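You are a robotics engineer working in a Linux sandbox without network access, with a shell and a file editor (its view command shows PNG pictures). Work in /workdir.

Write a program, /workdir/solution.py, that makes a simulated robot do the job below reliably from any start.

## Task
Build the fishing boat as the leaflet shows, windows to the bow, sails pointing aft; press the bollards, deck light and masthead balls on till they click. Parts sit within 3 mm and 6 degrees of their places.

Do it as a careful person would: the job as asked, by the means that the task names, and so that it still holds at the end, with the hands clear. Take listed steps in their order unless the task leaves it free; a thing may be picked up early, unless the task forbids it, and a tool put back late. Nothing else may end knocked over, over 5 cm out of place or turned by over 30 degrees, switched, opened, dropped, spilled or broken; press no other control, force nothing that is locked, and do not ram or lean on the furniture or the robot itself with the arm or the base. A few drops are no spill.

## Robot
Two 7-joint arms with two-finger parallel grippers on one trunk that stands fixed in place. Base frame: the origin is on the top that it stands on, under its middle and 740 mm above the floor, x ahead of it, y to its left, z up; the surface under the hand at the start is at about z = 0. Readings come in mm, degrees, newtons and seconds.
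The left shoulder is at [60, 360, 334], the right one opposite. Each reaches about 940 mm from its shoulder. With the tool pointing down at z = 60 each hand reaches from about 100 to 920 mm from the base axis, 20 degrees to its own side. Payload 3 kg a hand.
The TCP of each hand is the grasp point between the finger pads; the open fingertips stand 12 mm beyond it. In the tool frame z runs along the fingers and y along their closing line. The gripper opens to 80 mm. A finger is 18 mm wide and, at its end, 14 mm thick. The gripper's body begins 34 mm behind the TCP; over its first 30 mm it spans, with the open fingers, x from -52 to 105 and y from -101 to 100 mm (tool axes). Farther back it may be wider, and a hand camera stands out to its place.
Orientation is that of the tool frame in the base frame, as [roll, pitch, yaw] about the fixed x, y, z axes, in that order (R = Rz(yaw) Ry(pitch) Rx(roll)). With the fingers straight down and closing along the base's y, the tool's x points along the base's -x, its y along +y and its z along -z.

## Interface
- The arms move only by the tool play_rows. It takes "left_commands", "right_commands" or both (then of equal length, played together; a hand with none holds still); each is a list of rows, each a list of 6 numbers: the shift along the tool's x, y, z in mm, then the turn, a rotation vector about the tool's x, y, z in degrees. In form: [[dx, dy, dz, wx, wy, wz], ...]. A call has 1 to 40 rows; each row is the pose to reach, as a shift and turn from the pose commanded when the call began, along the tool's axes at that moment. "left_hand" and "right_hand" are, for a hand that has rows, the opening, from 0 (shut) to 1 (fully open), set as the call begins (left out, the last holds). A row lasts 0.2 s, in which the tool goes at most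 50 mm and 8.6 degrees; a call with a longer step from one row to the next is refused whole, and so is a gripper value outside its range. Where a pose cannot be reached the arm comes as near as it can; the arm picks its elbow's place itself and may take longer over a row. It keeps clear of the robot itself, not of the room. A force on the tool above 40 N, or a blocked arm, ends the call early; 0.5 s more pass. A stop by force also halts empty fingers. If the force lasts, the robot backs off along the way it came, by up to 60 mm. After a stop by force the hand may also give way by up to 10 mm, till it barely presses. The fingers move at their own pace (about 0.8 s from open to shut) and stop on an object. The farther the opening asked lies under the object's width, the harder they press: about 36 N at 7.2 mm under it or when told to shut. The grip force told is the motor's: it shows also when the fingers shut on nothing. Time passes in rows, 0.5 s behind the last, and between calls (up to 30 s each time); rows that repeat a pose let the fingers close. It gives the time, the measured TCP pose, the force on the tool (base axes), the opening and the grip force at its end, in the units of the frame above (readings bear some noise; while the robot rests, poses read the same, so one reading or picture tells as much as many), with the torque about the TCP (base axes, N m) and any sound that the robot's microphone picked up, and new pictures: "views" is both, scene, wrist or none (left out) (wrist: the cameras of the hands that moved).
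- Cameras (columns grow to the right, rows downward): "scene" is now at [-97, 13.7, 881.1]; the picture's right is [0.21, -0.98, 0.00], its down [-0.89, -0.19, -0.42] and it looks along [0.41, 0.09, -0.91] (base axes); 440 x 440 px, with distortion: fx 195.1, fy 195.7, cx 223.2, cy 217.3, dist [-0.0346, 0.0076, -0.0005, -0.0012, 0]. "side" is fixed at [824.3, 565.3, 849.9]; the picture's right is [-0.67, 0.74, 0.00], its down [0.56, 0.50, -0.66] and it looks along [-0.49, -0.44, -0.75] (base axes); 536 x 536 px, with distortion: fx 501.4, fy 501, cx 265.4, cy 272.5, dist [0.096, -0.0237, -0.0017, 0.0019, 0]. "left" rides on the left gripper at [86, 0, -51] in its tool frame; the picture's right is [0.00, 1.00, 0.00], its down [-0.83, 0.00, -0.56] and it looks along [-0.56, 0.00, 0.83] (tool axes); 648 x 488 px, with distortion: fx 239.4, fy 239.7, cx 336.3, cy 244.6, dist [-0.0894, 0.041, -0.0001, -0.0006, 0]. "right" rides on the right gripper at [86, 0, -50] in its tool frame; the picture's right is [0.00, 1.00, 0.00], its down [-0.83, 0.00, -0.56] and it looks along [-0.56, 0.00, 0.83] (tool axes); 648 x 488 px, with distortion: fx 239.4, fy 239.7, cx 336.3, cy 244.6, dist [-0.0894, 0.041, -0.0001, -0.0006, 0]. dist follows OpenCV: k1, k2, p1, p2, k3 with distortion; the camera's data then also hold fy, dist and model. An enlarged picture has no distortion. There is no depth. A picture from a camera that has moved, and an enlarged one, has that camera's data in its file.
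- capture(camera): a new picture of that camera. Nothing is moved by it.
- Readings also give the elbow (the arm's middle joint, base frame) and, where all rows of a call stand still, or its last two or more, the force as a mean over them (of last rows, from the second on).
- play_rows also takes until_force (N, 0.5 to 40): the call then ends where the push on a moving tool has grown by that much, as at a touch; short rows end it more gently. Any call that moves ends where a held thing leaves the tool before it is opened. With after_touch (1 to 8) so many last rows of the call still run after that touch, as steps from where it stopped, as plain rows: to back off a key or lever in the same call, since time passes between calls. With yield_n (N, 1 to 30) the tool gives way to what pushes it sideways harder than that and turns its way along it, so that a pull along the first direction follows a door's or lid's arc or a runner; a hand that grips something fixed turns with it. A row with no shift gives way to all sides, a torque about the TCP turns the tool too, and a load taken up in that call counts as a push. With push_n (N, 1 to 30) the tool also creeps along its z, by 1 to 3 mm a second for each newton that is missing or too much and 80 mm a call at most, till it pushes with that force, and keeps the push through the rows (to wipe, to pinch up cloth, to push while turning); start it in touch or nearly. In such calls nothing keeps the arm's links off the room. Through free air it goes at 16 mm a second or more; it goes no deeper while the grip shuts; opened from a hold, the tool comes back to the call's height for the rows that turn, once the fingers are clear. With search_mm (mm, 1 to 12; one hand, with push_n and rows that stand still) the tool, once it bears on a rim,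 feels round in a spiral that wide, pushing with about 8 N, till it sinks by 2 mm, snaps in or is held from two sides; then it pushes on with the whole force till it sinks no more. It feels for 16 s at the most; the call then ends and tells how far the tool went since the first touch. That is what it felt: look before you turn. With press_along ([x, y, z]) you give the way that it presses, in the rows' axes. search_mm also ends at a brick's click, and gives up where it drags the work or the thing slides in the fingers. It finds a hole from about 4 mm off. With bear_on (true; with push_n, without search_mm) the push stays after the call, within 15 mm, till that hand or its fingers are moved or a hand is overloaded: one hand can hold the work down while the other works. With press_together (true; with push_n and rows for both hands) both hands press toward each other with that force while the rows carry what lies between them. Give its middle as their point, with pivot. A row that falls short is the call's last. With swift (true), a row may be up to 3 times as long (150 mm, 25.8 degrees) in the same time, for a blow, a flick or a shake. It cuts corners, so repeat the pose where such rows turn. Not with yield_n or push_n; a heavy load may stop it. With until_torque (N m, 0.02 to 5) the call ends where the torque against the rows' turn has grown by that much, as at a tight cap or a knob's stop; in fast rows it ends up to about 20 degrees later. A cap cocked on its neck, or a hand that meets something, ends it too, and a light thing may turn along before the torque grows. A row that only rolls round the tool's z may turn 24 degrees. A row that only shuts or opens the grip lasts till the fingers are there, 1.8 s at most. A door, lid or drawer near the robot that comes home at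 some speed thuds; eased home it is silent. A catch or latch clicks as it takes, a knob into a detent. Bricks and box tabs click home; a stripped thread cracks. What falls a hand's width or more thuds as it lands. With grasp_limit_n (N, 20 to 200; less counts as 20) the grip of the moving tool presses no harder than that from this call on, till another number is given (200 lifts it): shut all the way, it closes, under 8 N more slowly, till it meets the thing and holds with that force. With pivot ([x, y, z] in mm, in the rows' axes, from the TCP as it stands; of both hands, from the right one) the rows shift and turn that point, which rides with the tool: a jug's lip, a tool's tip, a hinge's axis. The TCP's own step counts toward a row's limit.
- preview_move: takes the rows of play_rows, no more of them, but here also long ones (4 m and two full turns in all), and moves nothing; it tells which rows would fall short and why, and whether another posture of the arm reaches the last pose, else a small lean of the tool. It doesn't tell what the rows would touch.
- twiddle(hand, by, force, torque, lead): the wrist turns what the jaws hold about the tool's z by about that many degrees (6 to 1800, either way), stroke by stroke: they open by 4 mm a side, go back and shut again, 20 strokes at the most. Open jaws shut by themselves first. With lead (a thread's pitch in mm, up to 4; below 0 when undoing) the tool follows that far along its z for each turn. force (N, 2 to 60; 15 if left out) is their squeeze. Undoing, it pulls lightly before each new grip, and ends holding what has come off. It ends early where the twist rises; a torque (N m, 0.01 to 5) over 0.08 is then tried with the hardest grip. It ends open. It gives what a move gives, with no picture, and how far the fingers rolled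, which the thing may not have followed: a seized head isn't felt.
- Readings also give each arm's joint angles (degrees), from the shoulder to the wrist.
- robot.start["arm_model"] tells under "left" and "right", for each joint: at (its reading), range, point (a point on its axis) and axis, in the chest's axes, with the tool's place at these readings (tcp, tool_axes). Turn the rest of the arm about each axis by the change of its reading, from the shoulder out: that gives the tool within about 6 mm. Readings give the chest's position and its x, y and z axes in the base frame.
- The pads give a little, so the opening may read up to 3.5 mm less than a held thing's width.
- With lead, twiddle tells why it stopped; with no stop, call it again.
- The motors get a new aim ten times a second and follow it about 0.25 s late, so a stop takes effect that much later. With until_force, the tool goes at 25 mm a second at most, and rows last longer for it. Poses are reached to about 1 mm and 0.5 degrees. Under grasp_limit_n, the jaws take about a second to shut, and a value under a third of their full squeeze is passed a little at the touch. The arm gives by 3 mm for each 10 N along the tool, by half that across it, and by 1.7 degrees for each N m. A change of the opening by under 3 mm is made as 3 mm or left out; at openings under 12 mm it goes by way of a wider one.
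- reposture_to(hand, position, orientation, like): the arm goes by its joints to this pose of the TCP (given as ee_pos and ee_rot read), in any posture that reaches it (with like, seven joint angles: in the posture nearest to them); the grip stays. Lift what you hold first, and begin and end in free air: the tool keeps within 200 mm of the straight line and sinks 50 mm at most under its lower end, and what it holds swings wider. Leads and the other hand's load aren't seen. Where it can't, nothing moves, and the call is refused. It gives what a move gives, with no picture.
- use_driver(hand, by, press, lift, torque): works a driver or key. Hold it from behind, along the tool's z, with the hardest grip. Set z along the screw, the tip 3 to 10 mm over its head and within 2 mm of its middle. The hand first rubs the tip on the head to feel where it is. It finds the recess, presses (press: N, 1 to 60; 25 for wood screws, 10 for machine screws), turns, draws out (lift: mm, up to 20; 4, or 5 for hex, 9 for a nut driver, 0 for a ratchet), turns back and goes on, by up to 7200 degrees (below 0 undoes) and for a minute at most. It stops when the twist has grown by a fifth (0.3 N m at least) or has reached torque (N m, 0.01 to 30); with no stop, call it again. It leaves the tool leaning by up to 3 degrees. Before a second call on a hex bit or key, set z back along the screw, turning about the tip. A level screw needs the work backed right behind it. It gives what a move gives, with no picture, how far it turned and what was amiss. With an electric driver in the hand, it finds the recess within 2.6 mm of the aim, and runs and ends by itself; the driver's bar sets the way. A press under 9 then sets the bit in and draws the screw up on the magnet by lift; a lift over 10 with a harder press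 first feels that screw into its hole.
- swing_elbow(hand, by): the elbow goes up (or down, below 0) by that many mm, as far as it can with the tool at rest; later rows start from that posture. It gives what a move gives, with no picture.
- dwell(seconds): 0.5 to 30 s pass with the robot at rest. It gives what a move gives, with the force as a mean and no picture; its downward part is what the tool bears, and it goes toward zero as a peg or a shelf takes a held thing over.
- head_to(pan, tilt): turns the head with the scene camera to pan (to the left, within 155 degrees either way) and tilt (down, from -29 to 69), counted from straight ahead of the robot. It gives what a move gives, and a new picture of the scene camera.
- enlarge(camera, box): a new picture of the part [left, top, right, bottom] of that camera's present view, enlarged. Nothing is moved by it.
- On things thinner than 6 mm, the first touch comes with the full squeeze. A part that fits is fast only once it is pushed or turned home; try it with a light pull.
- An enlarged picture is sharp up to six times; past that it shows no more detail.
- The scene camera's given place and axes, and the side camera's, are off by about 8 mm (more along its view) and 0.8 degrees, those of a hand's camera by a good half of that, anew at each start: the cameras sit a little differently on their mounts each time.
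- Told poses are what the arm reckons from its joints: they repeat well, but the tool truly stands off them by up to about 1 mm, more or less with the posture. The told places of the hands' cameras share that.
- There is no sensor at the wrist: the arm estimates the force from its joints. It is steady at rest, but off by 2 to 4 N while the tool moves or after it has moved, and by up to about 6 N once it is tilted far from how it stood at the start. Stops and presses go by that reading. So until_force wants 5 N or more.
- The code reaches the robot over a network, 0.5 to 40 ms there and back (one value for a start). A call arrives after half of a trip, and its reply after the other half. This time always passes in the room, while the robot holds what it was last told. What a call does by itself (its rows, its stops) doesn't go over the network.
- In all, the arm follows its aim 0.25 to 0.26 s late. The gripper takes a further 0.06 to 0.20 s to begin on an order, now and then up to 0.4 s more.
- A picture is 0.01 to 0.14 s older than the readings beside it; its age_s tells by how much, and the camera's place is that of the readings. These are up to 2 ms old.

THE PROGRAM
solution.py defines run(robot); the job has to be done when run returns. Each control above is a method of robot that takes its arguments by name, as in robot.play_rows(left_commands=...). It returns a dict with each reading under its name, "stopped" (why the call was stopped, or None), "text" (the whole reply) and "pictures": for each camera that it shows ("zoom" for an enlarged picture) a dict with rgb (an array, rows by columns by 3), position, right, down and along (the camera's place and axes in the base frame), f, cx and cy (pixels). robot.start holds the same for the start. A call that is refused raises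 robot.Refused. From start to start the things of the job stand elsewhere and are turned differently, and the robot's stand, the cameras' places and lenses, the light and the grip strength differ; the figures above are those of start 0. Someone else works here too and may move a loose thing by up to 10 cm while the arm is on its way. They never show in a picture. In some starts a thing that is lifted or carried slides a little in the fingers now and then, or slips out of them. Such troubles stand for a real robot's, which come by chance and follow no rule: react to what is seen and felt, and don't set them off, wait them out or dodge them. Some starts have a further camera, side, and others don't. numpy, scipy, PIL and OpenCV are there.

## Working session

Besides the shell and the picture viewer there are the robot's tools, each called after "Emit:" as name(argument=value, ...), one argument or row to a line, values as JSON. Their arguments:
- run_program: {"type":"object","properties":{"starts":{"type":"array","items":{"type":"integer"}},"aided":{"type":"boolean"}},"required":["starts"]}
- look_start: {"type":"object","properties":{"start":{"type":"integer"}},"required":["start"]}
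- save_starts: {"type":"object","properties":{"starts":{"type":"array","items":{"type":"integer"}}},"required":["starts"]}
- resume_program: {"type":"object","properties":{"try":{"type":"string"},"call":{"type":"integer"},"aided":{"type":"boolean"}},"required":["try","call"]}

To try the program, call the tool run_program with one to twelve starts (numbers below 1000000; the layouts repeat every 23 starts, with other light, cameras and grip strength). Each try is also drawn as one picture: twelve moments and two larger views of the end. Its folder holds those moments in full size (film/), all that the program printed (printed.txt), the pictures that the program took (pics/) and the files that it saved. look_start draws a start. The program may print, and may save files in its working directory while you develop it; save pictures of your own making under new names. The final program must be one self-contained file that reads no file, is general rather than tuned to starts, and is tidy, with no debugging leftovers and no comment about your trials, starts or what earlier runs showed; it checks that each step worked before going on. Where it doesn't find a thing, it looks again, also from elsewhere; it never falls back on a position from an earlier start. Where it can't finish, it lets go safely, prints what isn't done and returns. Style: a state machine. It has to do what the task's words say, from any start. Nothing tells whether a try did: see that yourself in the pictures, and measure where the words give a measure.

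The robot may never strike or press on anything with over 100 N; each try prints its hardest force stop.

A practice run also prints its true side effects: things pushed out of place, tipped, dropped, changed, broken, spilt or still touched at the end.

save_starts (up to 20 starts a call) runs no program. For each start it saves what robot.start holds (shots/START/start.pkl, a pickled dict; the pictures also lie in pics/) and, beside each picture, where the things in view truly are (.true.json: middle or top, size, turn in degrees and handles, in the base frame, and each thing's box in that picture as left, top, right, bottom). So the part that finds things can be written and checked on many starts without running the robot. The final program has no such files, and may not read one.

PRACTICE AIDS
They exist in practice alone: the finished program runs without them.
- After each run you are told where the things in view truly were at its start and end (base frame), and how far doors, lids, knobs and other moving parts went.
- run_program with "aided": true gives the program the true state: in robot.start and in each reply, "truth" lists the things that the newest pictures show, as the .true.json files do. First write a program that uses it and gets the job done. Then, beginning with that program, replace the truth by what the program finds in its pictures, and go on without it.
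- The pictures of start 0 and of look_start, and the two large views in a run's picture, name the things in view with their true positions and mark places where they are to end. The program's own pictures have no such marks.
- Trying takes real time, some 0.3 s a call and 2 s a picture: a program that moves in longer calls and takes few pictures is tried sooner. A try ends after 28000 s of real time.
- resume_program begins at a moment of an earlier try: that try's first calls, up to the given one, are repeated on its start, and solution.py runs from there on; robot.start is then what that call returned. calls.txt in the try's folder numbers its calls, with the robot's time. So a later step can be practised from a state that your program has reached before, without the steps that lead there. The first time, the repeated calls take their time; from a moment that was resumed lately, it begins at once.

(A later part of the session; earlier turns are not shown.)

View /workdir/runs/053_start1044/film.png

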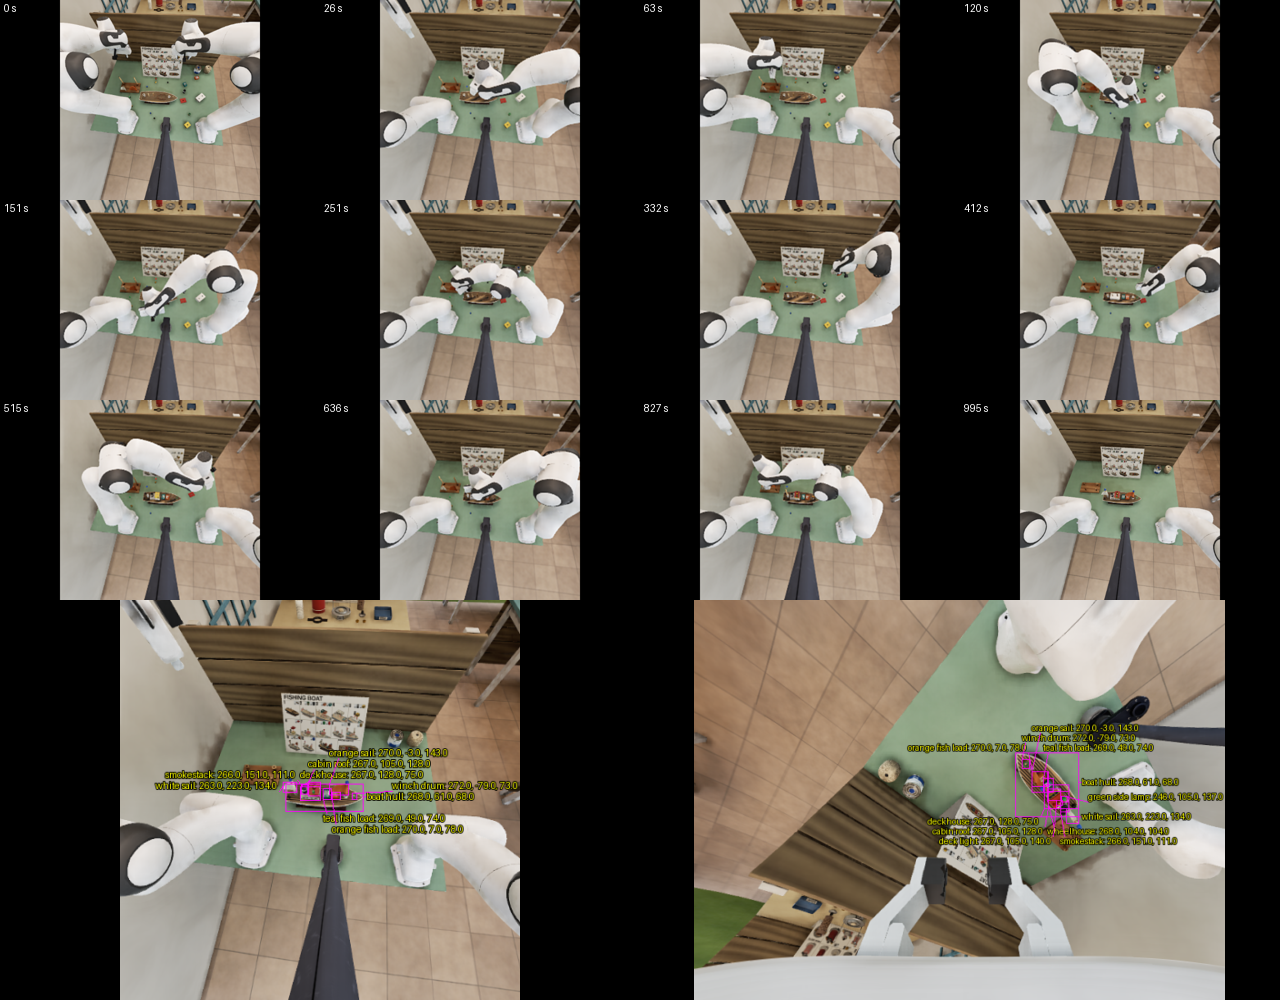

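```bash
cd /workdir && sed -n 520,613p src/j_builder.py; cat src/d_kit.py
```

```text
        return np.array([self.part.local[2, 3] - self.step.seat[2], abs(self.turn()), lean_of(self.part.local)])

    def look_from_abeam(self, part, distance):
        """Takes a free hand to see a part on the boat from the side, a sail from half aft; the view, or None."""
        hull = self.world.hull.pose
        side = hull[:2, 1] * np.sign(part.local[1, 3].round(-1) or -hull[:2, 1] @ hull[:2, 3])
        side = side - part.kind.swivels * part.pose[:2, 0]
        hand = self.go_and_look(carry(part.pose, part.shape.middle), distance, slants=(40, 30, 50, 20), side=side,
                                skip=[part])
        if hand:
            self.scout.track(self.scout.wide(hand), self.world.hull)
            return self.scout.close_view(hand, part, 14)
        return None

    def inspect(self):
        """Measures the part on the boat, from a second side if one picture leaves doubt; tells whether it is there."""
        step, part, kind = self.step, self.part, self.step.kind
        views = [self.scout.close_view(self.hand, part, 14)]
        if step.on is CABIN_ROOF:
            self.scout.measure_carrier(views, self.world.parts[CABIN_ROOF])
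        if not kind.swivels:
            sighting = self.scout.measure_fitted(views, step, self.world.seat(step))
            plain = sighting.credible and self.scout.plainly_faced(views, part)
            if (kind.clicks and sighting.cover > 0.4) or (plain and (self.faults() <= TOLERANCES).all()):
                return True
        view = self.look_from_abeam(part, 200)
        sighting = self.scout.measure_fitted([*views, view] if view else views, step, self.world.seat(step))
        return sighting.cover > 0.25 and (kind.clicks or sighting.share > 0.3)

    def check(self):
        """A part is in place once it has clicked, or is seen or felt there. Else it is pressed, retaken or sought."""
        step, part = self.step, self.part
        if not (step.kind.clicks and self.hand.clicked):
            if not (self.faults()[0] > -3.5 if self.felt else self.inspect()):
                return self.miss(part, part.pose[:3, 3], 150.0)
            proud, turned, tipped = self.faults() > TOLERANCES
            if self.pushes < 2 and (proud or tipped or step.kind.clicks):
                return State.PUSH_HOME
            if turned or tipped or step.kind.clicks or self.faults()[0] > 5:
                self.rejected = True
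                return State.PLAN
        return self.tick_off()

    def tick_off(self):
        self.part.local = frame(self.step.seat, yaw_of(self.part.local))
        self.todo.remove(self.step)
        self.attempts, self.put_off, self.rejected, self.hand.clicked = Counter(), set(), False, False
        self.world.forget_refusals()
        return State.PLAN if self.todo else State.FINISH

    def recover(self):
        """Gets the hands into free air, notes a part that has slipped, and picks the job up from what is known."""
        hand = self.hand
        if isinstance(self.trouble, Slipped) and hand.load:
            self.scout.tumbled.add(self.part.kind)
            if hand.still_holds():
                return State.PUT_DOWN
            hand.load = None
            self.miss(self.part, hand.pose[:3, 3], 80.0)
        for hand in self.hands.values():
            hand.withdraw()
        return State.LOOK_ROUND if self.uncalibrated else State.SEARCH

    def put_down(self):
        """Lowers the held part till it touches, however it hangs: over a free spot, unless it is low down already."""
        hand, part = self.hand, self.part
        if hand.way_out == -np.inf:
            with contextlib.suppress(Blocked):
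                self.replan_place([self.free_spots()])
                self.go(self.transfer.place, self.transfer.idle)
            hand.dive()
        hand.grope(shifted(hand.pose, -hand.pose[2, 3] * UP), 3, 8)
        hand.let_go(self.transfer.hold["width"] + PICK_PLAY, part.pose)
        self.scout.tumbled.add(part.kind)
        return self.miss(part, hand.pose[:3, 3], 80.0)

    def give_up(self):
        """Puts down what is held, and tells what is not done."""
            self.recover()
            if self.hand.load:
                self.put_down()
        print(f"Not done: {', '.join(step.name for step in self.todo)} ({self.trouble}).")
        return State.FINISH

    def finish(self):
        for hand in self.hands.values():
                self.park(hand)
        return State.DONE


def run(robot):
    Builder(robot).run()

# ---------------------------------------------------------------- the kit, and the leaflet's steps
# A part's own axes: z up from its underside, x towards the bow once it is fitted.

DECK = 62.0
DECK_WIDTHS = [(-180.8, 41.2), (-160, 44.9), (-140, 48.05), (-120, 50.55), (-100, 52.65), (-80, 54.3), (-60, 55.4),
               (-40, 56.1), (-20, 56.45), (0, 56.5), (20, 56.2), (40, 55.2), (60, 53.35), (80, 50.3), (100, 45.5),
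               (120, 38.75), (140, 29.8), (160, 18.1), (170, 11.2), (182.6, 1.5)]
DECK_EDGE = np.array(DECK_WIDTHS + [(x, -y) for x, y in DECK_WIDTHS[::-1]])
RAIL_EDGE = DECK_EDGE * [1.009, 1.0] + np.sign(DECK_EDGE) * [0.0, 1.8]
WINCH_PEG, FORE_SOCKET, HOLD = 140.6, 102.6, 31.6                           # places along the hull
SQUARE_POST, ROUND_POST, AFT_SOCKET, STERN_PEGS = -43, -90, -135.6, -164.6
RACK_TOP = 12.0
# The turns in which a part can rest on a table.
STANDS, UPENDED, LIES, ON_STERN = (0, 0, 0), (180, 0, 0), (0, 90, 0), (0, -90, 0)
ON_PORT, ON_STARBOARD, ON_LEECH, ON_DOME, ON_PEGS = (-90, 0, 0), (90, 0, 0), (0, -119, 0), (0, 157, 0), (0, 162, 0)
BOX_WAYS, DOME_WAYS = (STANDS, LIES, UPENDED, ON_PORT), (STANDS, LIES, UPENDED, ON_DOME)


def peg(radius, bottom, top, x=0.0, y=0.0):
    return lathe([(radius, bottom), (radius, top - 0.9), (radius - 0.9, top)], x, y)


def hull_shape():
    solids = [lathe([(10.5, DECK), (10.5, 85)], FORE_SOCKET), lathe([(10.5, DECK), (10.5, 97)], AFT_SOCKET),
              peg(4, DECK, 80, WINCH_PEG), peg(4, DECK, 120, ROUND_POST), block(8, 8, DECK, 126, SQUARE_POST),
              peg(2.95, 126, 136, SQUARE_POST), peg(3, DECK, 71, STERN_PEGS, 26), peg(3, DECK, 71, STERN_PEGS, -26),
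              block(79.6, 54, DECK, 69.5, HOLD)]
    marks = [circle(5.4, 85, FORE_SOCKET), circle(5.4, 97, AFT_SOCKET), prism(DECK_EDGE, 0, DECK)[1],
             prism(RAIL_EDGE, 0, DECK)[1], *(rectangle(34.4, 46.5, 69.5, HOLD + x) for x in (19, -19))]
    bilge = [(RAIL_EDGE * [0.85, 0.6] - [8, 0], 20), (RAIL_EDGE * [0.95, 0.92] - [5, 0], 36)]
    body = np.array([prism(edge, 0, z)[1] for edge, z in (*bilge, (RAIL_EDGE, DECK - 4), (RAIL_EDGE, DECK))])
    stand = [block(260, 100, 0, 10, -15), block(190, 92, 10, 36, -15)]
    return Shape(solids, marks, [body, *stand])


def rack_shape():
    sockets = [lathe([(11, RACK_TOP), (11, 37)], x, 35) for x in (75, -75)]
    pegs = [lathe([(4.5, RACK_TOP), (4.5, 62)], x, -35) for x in (75, -40)]
    return Shape([block(210, 119.4, 0, RACK_TOP - 0.6), *sockets], plain=pegs, step=2)


def wheelhouse_shape():
    sides = [rectangle(15.6, 13, y, 9, 20)[:, [0, 2, 1]] for y in (23, -23)]
    front = [rectangle(11.5, 13, 20, y, 20)[:, [2, 0, 1]] for y in (-13.6, 0, 13.6)]
    return Shape([block(40, 46, 0, 32)], [rectangle(8.9, 8.9, 32), *sides, *front])


def rigged_mast_shape(bottom, top):
    """A mast's head over the sleeve of a sail, which reaches from `bottom` to `top`."""
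    return Shape([lathe([(8, bottom), (8, top)]), peg(5, top, 130), peg(2.9, 130, 139.6)], [circle(6.3, top)], step=0.5)


@dataclass
class Side:
    """Where the pads can bear on a part."""

    axes: np.ndarray        # y runs across the part
    width: float
    length: float           # along x; 0 if it is round
    heights: tuple          # the range along z in which the pads find a hold
    holds: tuple            # the heights at which to grip it, the best first
    bite: float = 4.5       # how much of that range the pads have to cover
    swing: float = 0.0      # how far they turn a sail by its cloth as they shut
    dip: float = 0.0        # how far they first feel on downwards, to rest on that cloth


@dataclass(eq=False)
class Kind:
    """What parts of one make share."""

    shape: Shape
    colours: tuple = ()             # its main colour first
    period: float = 0.0             # a turn that leaves it looking the same; 0: it is round
    widths: tuple = ()              # between the fingers along its y and its x; just one if they grip it by a round
    holds: tuple = ()               # heights at which to grip it, the best first
    grippable: tuple = (0, 0)       # the heights between which the pads find a hold
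    skews: tuple = (0,)             # by how much the fingers may be turned round it
    clicks: bool = False
    pegged: bool = True             # a peg or socket keeps it upright on the boat
    ways: tuple = (STANDS, LIES, UPENDED)   # how it can rest on a table, the likeliest first
    flatwise: tuple = ()            # further sides, to take it by when it lies with their x upwards
    flips: tuple = ()               # the half turns about its middle that leave its outline alike, but not the part
    tokens: tuple = ()              # spots of another colour that tell those apart: (middle, outward normal)
    shaded: tuple = ()              # what its main colour passes for in the shade

    @property
    def swivels(self):
        """Whether it can turn on its peg and in the fingers, although it matters how it is turned."""
        return self.period > 0 and len(self.widths) == 1

    def flipped(self, pose):
        return [pose @ frame(self.shape.middle, rotation=spin(flip)) @ frame(-self.shape.middle) for flip in self.flips]

    def sides(self):
        (width, length), height = (*self.widths, 0)[:2], self.shape.high[2]
        depth, reach = (self.grippable[1], width / 2) if length else (height, 2.5)
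        sides = [*(Side(frame(yaw=skew), width, length, self.grippable, self.holds, swing=skew - np.clip(skew, -33, 33))
                   for skew in self.skews),
                 Side(frame(yaw=90), length, width, self.grippable, self.holds),
                 Side(frame(depth / 2 * UP, rotation=spin(ON_STARBOARD)), depth, length, (-reach, reach), (2.5,))]
        return tuple(side for side in sides if 0 < side.width <= 72)

    def rests(self):
        """For each of its ways, once it has settled: (pose with its middle over the origin, period)."""
        rests = []
        for way in self.ways:
            slopes = span(20 * (way not in (STANDS, ON_DOME)), 0.5)
            poses = [frame(rotation=spin([0, slope, 0]) @ spin(way)) @ frame(-self.shape.middle) for slope in slopes]
            heights = np.array([-carry(pose, self.shape.corners)[:, 2].min() for pose in poses])
            k = np.where(heights == ndimage.minimum_filter1d(heights, 3), np.abs(slopes), np.inf).argmin()
            rests.append((raised(poses[k], heights[k]), self.period if way in (STANDS, UPENDED) else 360))
        return rests

    @property
    def usual_rests(self):
        """Those that it is found in unless it has tumbled."""
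        return self.rests[:1 + self.ways.index(STANDS)] if STANDS in self.ways else self.rests


def lamp(colour):
    return Kind(Shape([lathe([(6.45, 0), (6.45, 12.9), (3.75, 16.8), (3.2, 17)])], [circle(3.6, 0)], step=0.6),
                (colour,), widths=(13,), holds=(10.5,), grippable=(0, 12), ways=DOME_WAYS)


def sail(colour, height, foot, head, holds):
    web = plate([(-7, 6), (-foot, 7), head, (-7, height - 2)], -1.5, 1.5)
    over_cloth = [Side(frame([0, 9.7 * face, 0], 90 * face), 16, 0, (0, height), (height - 12, height - 6), dip=8)
                  for face in (1, -1)]
    return Kind(Shape([lathe([(8, 0), (8, height)]), web], [circle(6.3, height)]), (colour,), 360, (16,), holds,
                (0, height), (0, 22, -22, 45, -45, 58, -58), ways=(ON_PORT, ON_STARBOARD, ON_LEECH),
                flatwise=over_cloth)


def fish_load(colour):
    corner = circle(1.8, 0, count=12)[:4, :2] + [14.1, 20]
    outline = np.concatenate([corner, corner[::-1] * [-1, 1], -corner, corner[::-1] * [1, -1]])
    return Kind(Shape([prism(outline, 0, 24)], [rectangle(28.6, 40.3, 24)]), (colour, "white"), 180,
                (44, 32), (19, 22), (0, 24), pegged=False, ways=BOX_WAYS,
                flips=[UPENDED], tokens=[((x, 0, 20), UP) for x in (-9, 0, 9)])


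HULL = Kind(hull_shape(), ("wood", "white", "black"), 360)
RACK = Kind(rack_shape(), ("wood", "white"), 360)
LEAFLET = Kind(Shape([plate([(0, 0), (153, 262), (156, 260), (4, 0)], -213, 213)],
                     plain=[plate([(4, 0), (156, 260), (200, 0)], -213, 213)], step=4, grain=6), ("white",), 360)
WINCH = Kind(Shape([lathe([(11, 0), (11, 3)]), lathe([(10.9, 3), (10.9, 19)]), lathe([(11, 19), (11, 22)])],
                   [circle(5.15, 22)]), ("moss", "wood", "black"),
             widths=(22,), holds=(13, 16), grippable=(0, 22), ways=(STANDS, LIES), flips=[UPENDED])
BOLLARD = Kind(Shape([lathe([(6.35, 0), (6, 11)]), lathe([(5.65, 2), (7.55, 15.5), (5.9, 17), (1.2, 18.2)])],
                     [circle(3.95, 0)], step=0.6),
               ("black",), widths=(15,), holds=(11, 13), grippable=(0, 16), clicks=True, ways=DOME_WAYS)
DECKHOUSE = Kind(Shape([block(89.6, 53.6, 0, 26)], [rectangle(9, 9, 26, x) for x in (23.5, -23.5)]), ("white",),
                 180, (54, 90), (20, 25), (0, 26), ways=BOX_WAYS, flips=[UPENDED])
SMOKESTACK = Kind(Shape([lathe([(12.4, 0), (12.4, 46)]), lathe([(12.6, 27.4), (12.6, 37.6)])], [circle(4.8, 46)]),
                  ("black", "white"), widths=(25,), holds=(34, 40), grippable=(0, 46))
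WHEELHOUSE = Kind(wheelhouse_shape(), ("gold", "black"), 360, (46, 40), (22, 28), (0, 32),
                  ways=(*BOX_WAYS, ON_STARBOARD, ON_STERN), flips=180 * np.eye(3)[::-1], shaded=("pine",),
                  tokens=(*(((20, y, 21.5), (1, 0, 0)) for y in (-13.6, 0, 13.6)),
                          *(((9, 23 * side, 21.5), (0, side, 0)) for side in (1, -1))))
ROOF = Kind(Shape([block(45.4, 57.4, 0, 7.8), *(peg(2.6, 7.8, 15, 0, y) for y in (20.5, -20.5))],
                  [rectangle(8.9, 8.9, 7.8)]), ("red",), 180, (58, 46), (9,), (0, 8),
            ways=(STANDS, ON_PEGS, LIES, ON_PORT), flips=[UPENDED], tokens=[((0, y, 14), UP) for y in (20.5, -20.5)])
DECK_LIGHT = Kind(Shape([lathe([(7.5, 0), (7.9, 1.5), (7.9, 14.9), (6.8, 17), (5.3, 19), (2.3, 20.2)])],
                        [circle(3.95, 0)], step=0.6),
                  ("gold",), widths=(16,), holds=(11, 13), grippable=(0, 15), clicks=True,
                  ways=(LIES, STANDS, UPENDED, ON_DOME))
MAST = Kind(Shape([peg(5, 18.2, 130), peg(2.9, 130, 139.6)], plain=[lathe([(5, 0), (5, 18.2)])]),
            ("pine", "black"), widths=(10,), holds=(112, 122), grippable=(0, 130), ways=(LIES, STANDS),
            flips=[UPENDED], tokens=[(5 * way + 14 * UP, way) for way in circle(1, 0, count=4)])
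COLLAR = Kind(Shape([peg(9.6, 0, 15.8)], [circle(6.3, 15.8)], step=0.6), ("gold", "black"),
              widths=(19,), holds=(10,), grippable=(0, 16), ways=(STANDS, LIES), flips=[UPENDED])
ORANGE_SAIL = sail("orange", 85, 78, (-43, 71), (76, 82))
WHITE_SAIL = sail("white", 72, 56, (-31, 59.5), (66, 72))
BALL = Kind(Shape([lathe([(7.4, 0), (7.4, 10.4), (5.6, 14.2), (2.9, 15.9), (1, 16.6)])], [circle(3.95, 0)], step=0.6),
            ("blue",), widths=(15,), holds=(10,), grippable=(0, 12), clicks=True, ways=DOME_WAYS)


@dataclass(eq=False)
class Step:
    """A part and its seat on the hull."""

    name: str
    kind: Kind
    seat: tuple                     # (x, y, z) of the part's underside, in the hull's axes
    slide: float                    # how far above its seat it meets the peg or socket
    racked: tuple = None            # where on the rack it is kept, for those that are
    on: "Step" = None               # the part that it is set on, if that is not the hull
    early: tuple = (0,)             # how far above its seat it may be let go, to slide down by itself


CABIN_ROOF = Step("cabin roof", ROOF, (SQUARE_POST, 0, 120), 16)
FORE_MAST = Step("fore mast", MAST, (FORE_SOCKET, 0, DECK), 23, (75, 35, RACK_TOP))
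AFT_MAST = Step("aft mast", MAST, (AFT_SOCKET, 0, DECK), 35, (-75, 35, RACK_TOP))
STEPS = [
    Step("winch drum", WINCH, (WINCH_PEG, 0, DECK), 18),
    Step("port bollard", BOLLARD, (STERN_PEGS, 26, DECK), 9),
    Step("starboard bollard", BOLLARD, (STERN_PEGS, -26, DECK), 9),
    Step("orange fish load", fish_load("orange"), (HOLD + 19, 0, DECK), 7.5),
    Step("teal fish load", fish_load("teal"), (HOLD - 19, 0, DECK), 7.5),
    Step("deckhouse", DECKHOUSE, ((SQUARE_POST + ROUND_POST) / 2, 0, DECK), 74),
    Step("smokestack", SMOKESTACK, (ROUND_POST, 0, 88), 32),
    Step("wheelhouse", WHEELHOUSE, (SQUARE_POST, 0, 88), 48),
    CABIN_ROOF,
    Step("deck light", DECK_LIGHT, (SQUARE_POST, 0, 128), 9.7),
    Step("red side lamp", lamp("red"), (SQUARE_POST, 20.5, 128), 7, on=CABIN_ROOF),
    Step("green side lamp", lamp("green"), (SQUARE_POST, -20.5, 128), 7, on=CABIN_ROOF),
    FORE_MAST,
    AFT_MAST,
    Step("mast collar", COLLAR, (FORE_SOCKET, 0, 85), 117, on=FORE_MAST, early=(0, 15, 30, 45, 60, 75)),
    Step("orange sail", ORANGE_SAIL, (FORE_SOCKET, 0, 101), 101, (75, -35, RACK_TOP), FORE_MAST),
    Step("white sail", WHITE_SAIL, (AFT_SOCKET, 0, 97), 105, (-40, -35, RACK_TOP), AFT_MAST, (0, 3, 6, 10)),
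    Step("fore masthead ball", BALL, (FORE_SOCKET, 0, 192), 10, on=FORE_MAST),
    Step("aft masthead ball", BALL, (AFT_SOCKET, 0, 192), 10, on=AFT_MAST),
]


@functools.cache
def boat_shape(steps):
    """The hull with the parts of those steps in their seats."""
    pieces = [(HULL.shape, 0), *((step.kind.shape, step.seat) for step in steps)]
    return Shape(*([points + seat for shape, seat in pieces for points in shape.makeup[k]] for k in range(3)))
```

```bash
cd /workdir && cat dev/g1.py; cat dev/ev.py; ls runs/053_start1044/pics | wc -l; ls runs/053_start1044/pics | head
```

```text
# crops round a base-frame point from a run's raw pictures: g1.py DIR x y z radius from to [maxn] [kind]
import sys,glob,json,os,numpy as np,cv2
sys.path.insert(0,'/workdir'); from solution import View
d=glob.glob('/workdir/runs/%03d_start%s'%(int(sys.argv[1].split('_')[0]),sys.argv[1].split('_')[1]))[0]
p=np.array(sys.argv[2:5],float); R=float(sys.argv[5]); a,b=map(int,sys.argv[6:8]); N=int(sys.argv[8]) if len(sys.argv)>8 else 24
kind=sys.argv[9] if len(sys.argv)>9 else ''
ims=[]
for j in sorted(glob.glob(d+'/pics/*.json')):
    n=int(os.path.basename(j).split('_')[0])
    if not a<=n<=b or 'true' in j or (kind=='zoom')!=('zoom' in j) and kind: continue
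    pic=json.load(open(j)); pic['rgb']=cv2.imread(j[:-5]+'.png'); v=View(pic)
    if not v.frames(p[None],10)[0]: continue
    c=v.project(p); r=R*v.focal[0]/((p-v.eye)@v.pose[:3,2]); s=100/r
    im=cv2.warpAffine(pic['rgb'],np.array([[s,0,100-s*c[0]],[0,s,100-s*c[1]]]),(200,200),flags=cv2.INTER_CUBIC)
    cv2.putText(im,os.path.basename(j)[:-5],(3,12),0,.4,(255,255,0),1); cv2.putText(im,str(v.eye.round().astype(int)),(3,195),0,.4,(255,255,0),1); ims.append(im)
print(len(ims)); ims=ims[:N]
while len(ims)%6: ims.append(0*ims[0])
cv2.imwrite('/workdir/v/%s.png'%os.environ.get('O','a'),np.vstack([np.hstack(ims[i:i+6]) for i in range(0,len(ims),6)]))
# offline access to the looks of a run: looks(RUN) -> events; stage(e) -> (builder, hand, view) as at that look
import sys,io,os,collections; A=sys.argv[1:]; sys.argv=['x']; exec(open('/workdir/dev/replay.py').read().split("if __name__")[0])
LOG=io.StringIO()
class R: n=0; t=0; f=None
REC=R
calls_of=functools.cache(calls_of)
def runs(*specs): return [f'{int(d.split("/")[-1][:3])}_{d.split("start")[-1]}' for s in specs for d in sorted(glob.glob(f'/workdir/runs/{int(s.split("_")[0]):03d}_start{(s+"_*").split("_")[1]}'))]
@functools.cache
def looks(run):
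    f=open(rundir(run)+'/events.pkl','rb'); out=[]
    while True:
        try: out.append(dict(pickle.load(f),run=run))
        except EOFError: return out
def at(run,call): return next(e for e in looks(run) if e['call']==call)
@functools.cache
def builder(run):
    F=Fake(run); F.by={c[0]:c for c in F.c}; b=Builder(F); b.fake=F; return b
class One:
    Refused=Exception
    def __init__(s,r): s.r=r
    def __getattr__(s,n): return lambda **k:s.r
def stage(e):
    b=builder(e['run']); W=b.world; by=restore(W,e); b.by=by
    for h in b.hands.values():
        d=e['hands'][h.name]; h.correction,h.mount,h.green=(np.array(d[k]) for k in('correction','mount','green'))
        h.load=by.get(d['load']); h.grip=None if d['grip'] is None else np.array(d['grip']); W.postures[h.arm]=np.array(d['q']); W.openings[h.arm]=e['open'][h.name]
    b.todo=[s for s in STEPS if s.name not in e['done']]; b.scout.tumbled={s.kind for s in STEPS if s.name in e['tumbled']}
    h=next(h for h in b.hands.values() if h.name==e['by']); r=with_pics(e['run'],e['call'],b.fake.by[e['call']][3])
    h.robot=One(r); h.pose=np.eye(4)
    v=_look(h,*(() if h.name in r['pictures'] else (np.array([0.,0,200]),50))).balance(e['green']); v.call=e['call']
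    return b,h,v
def truth_at(run,call):
    c=[c for c in calls_of(run) if c[0]<=call and isinstance(c[3],dict) and c[3].get('truth')]; return c[-1][3]['truth']
def crop(v,shape,poses,S=300,label='',grow=.62):
    px=v.project(carry(poses[0],shape.corners)); c=(px.min(0)+px.max(0))/2; r=np.ptp(px,axis=0).max()*grow; sc=min(S/2/r,6)
    im=draw(v,[(shape,p) for p in poses],sc)
    im=cv2.getRectSubPix(im,(S,S),tuple((c*sc).tolist())); cv2.putText(im,label,(3,14),0,.45,(255,255,0),1); return im
def sheet(ims,cols,path='/workdir/v/a.png'):
    ims=list(ims)
    while len(ims)%cols: ims.append(0*ims[0])
    cv2.imwrite(path,np.vstack([np.hstack(ims[i:i+cols]) for i in range(0,len(ims),cols)]))
502
000_left.json
000_left.png
000_right.json
000_right.png
000_scene.json
000_scene.png
000_side.json
000_side.png
006_zoom.json
006_zoom.png
```

```bash
cd /workdir && python3 dev/g1.py 53_1044 270 12 85 55 140 300 36 zoom
```

```text
9
```

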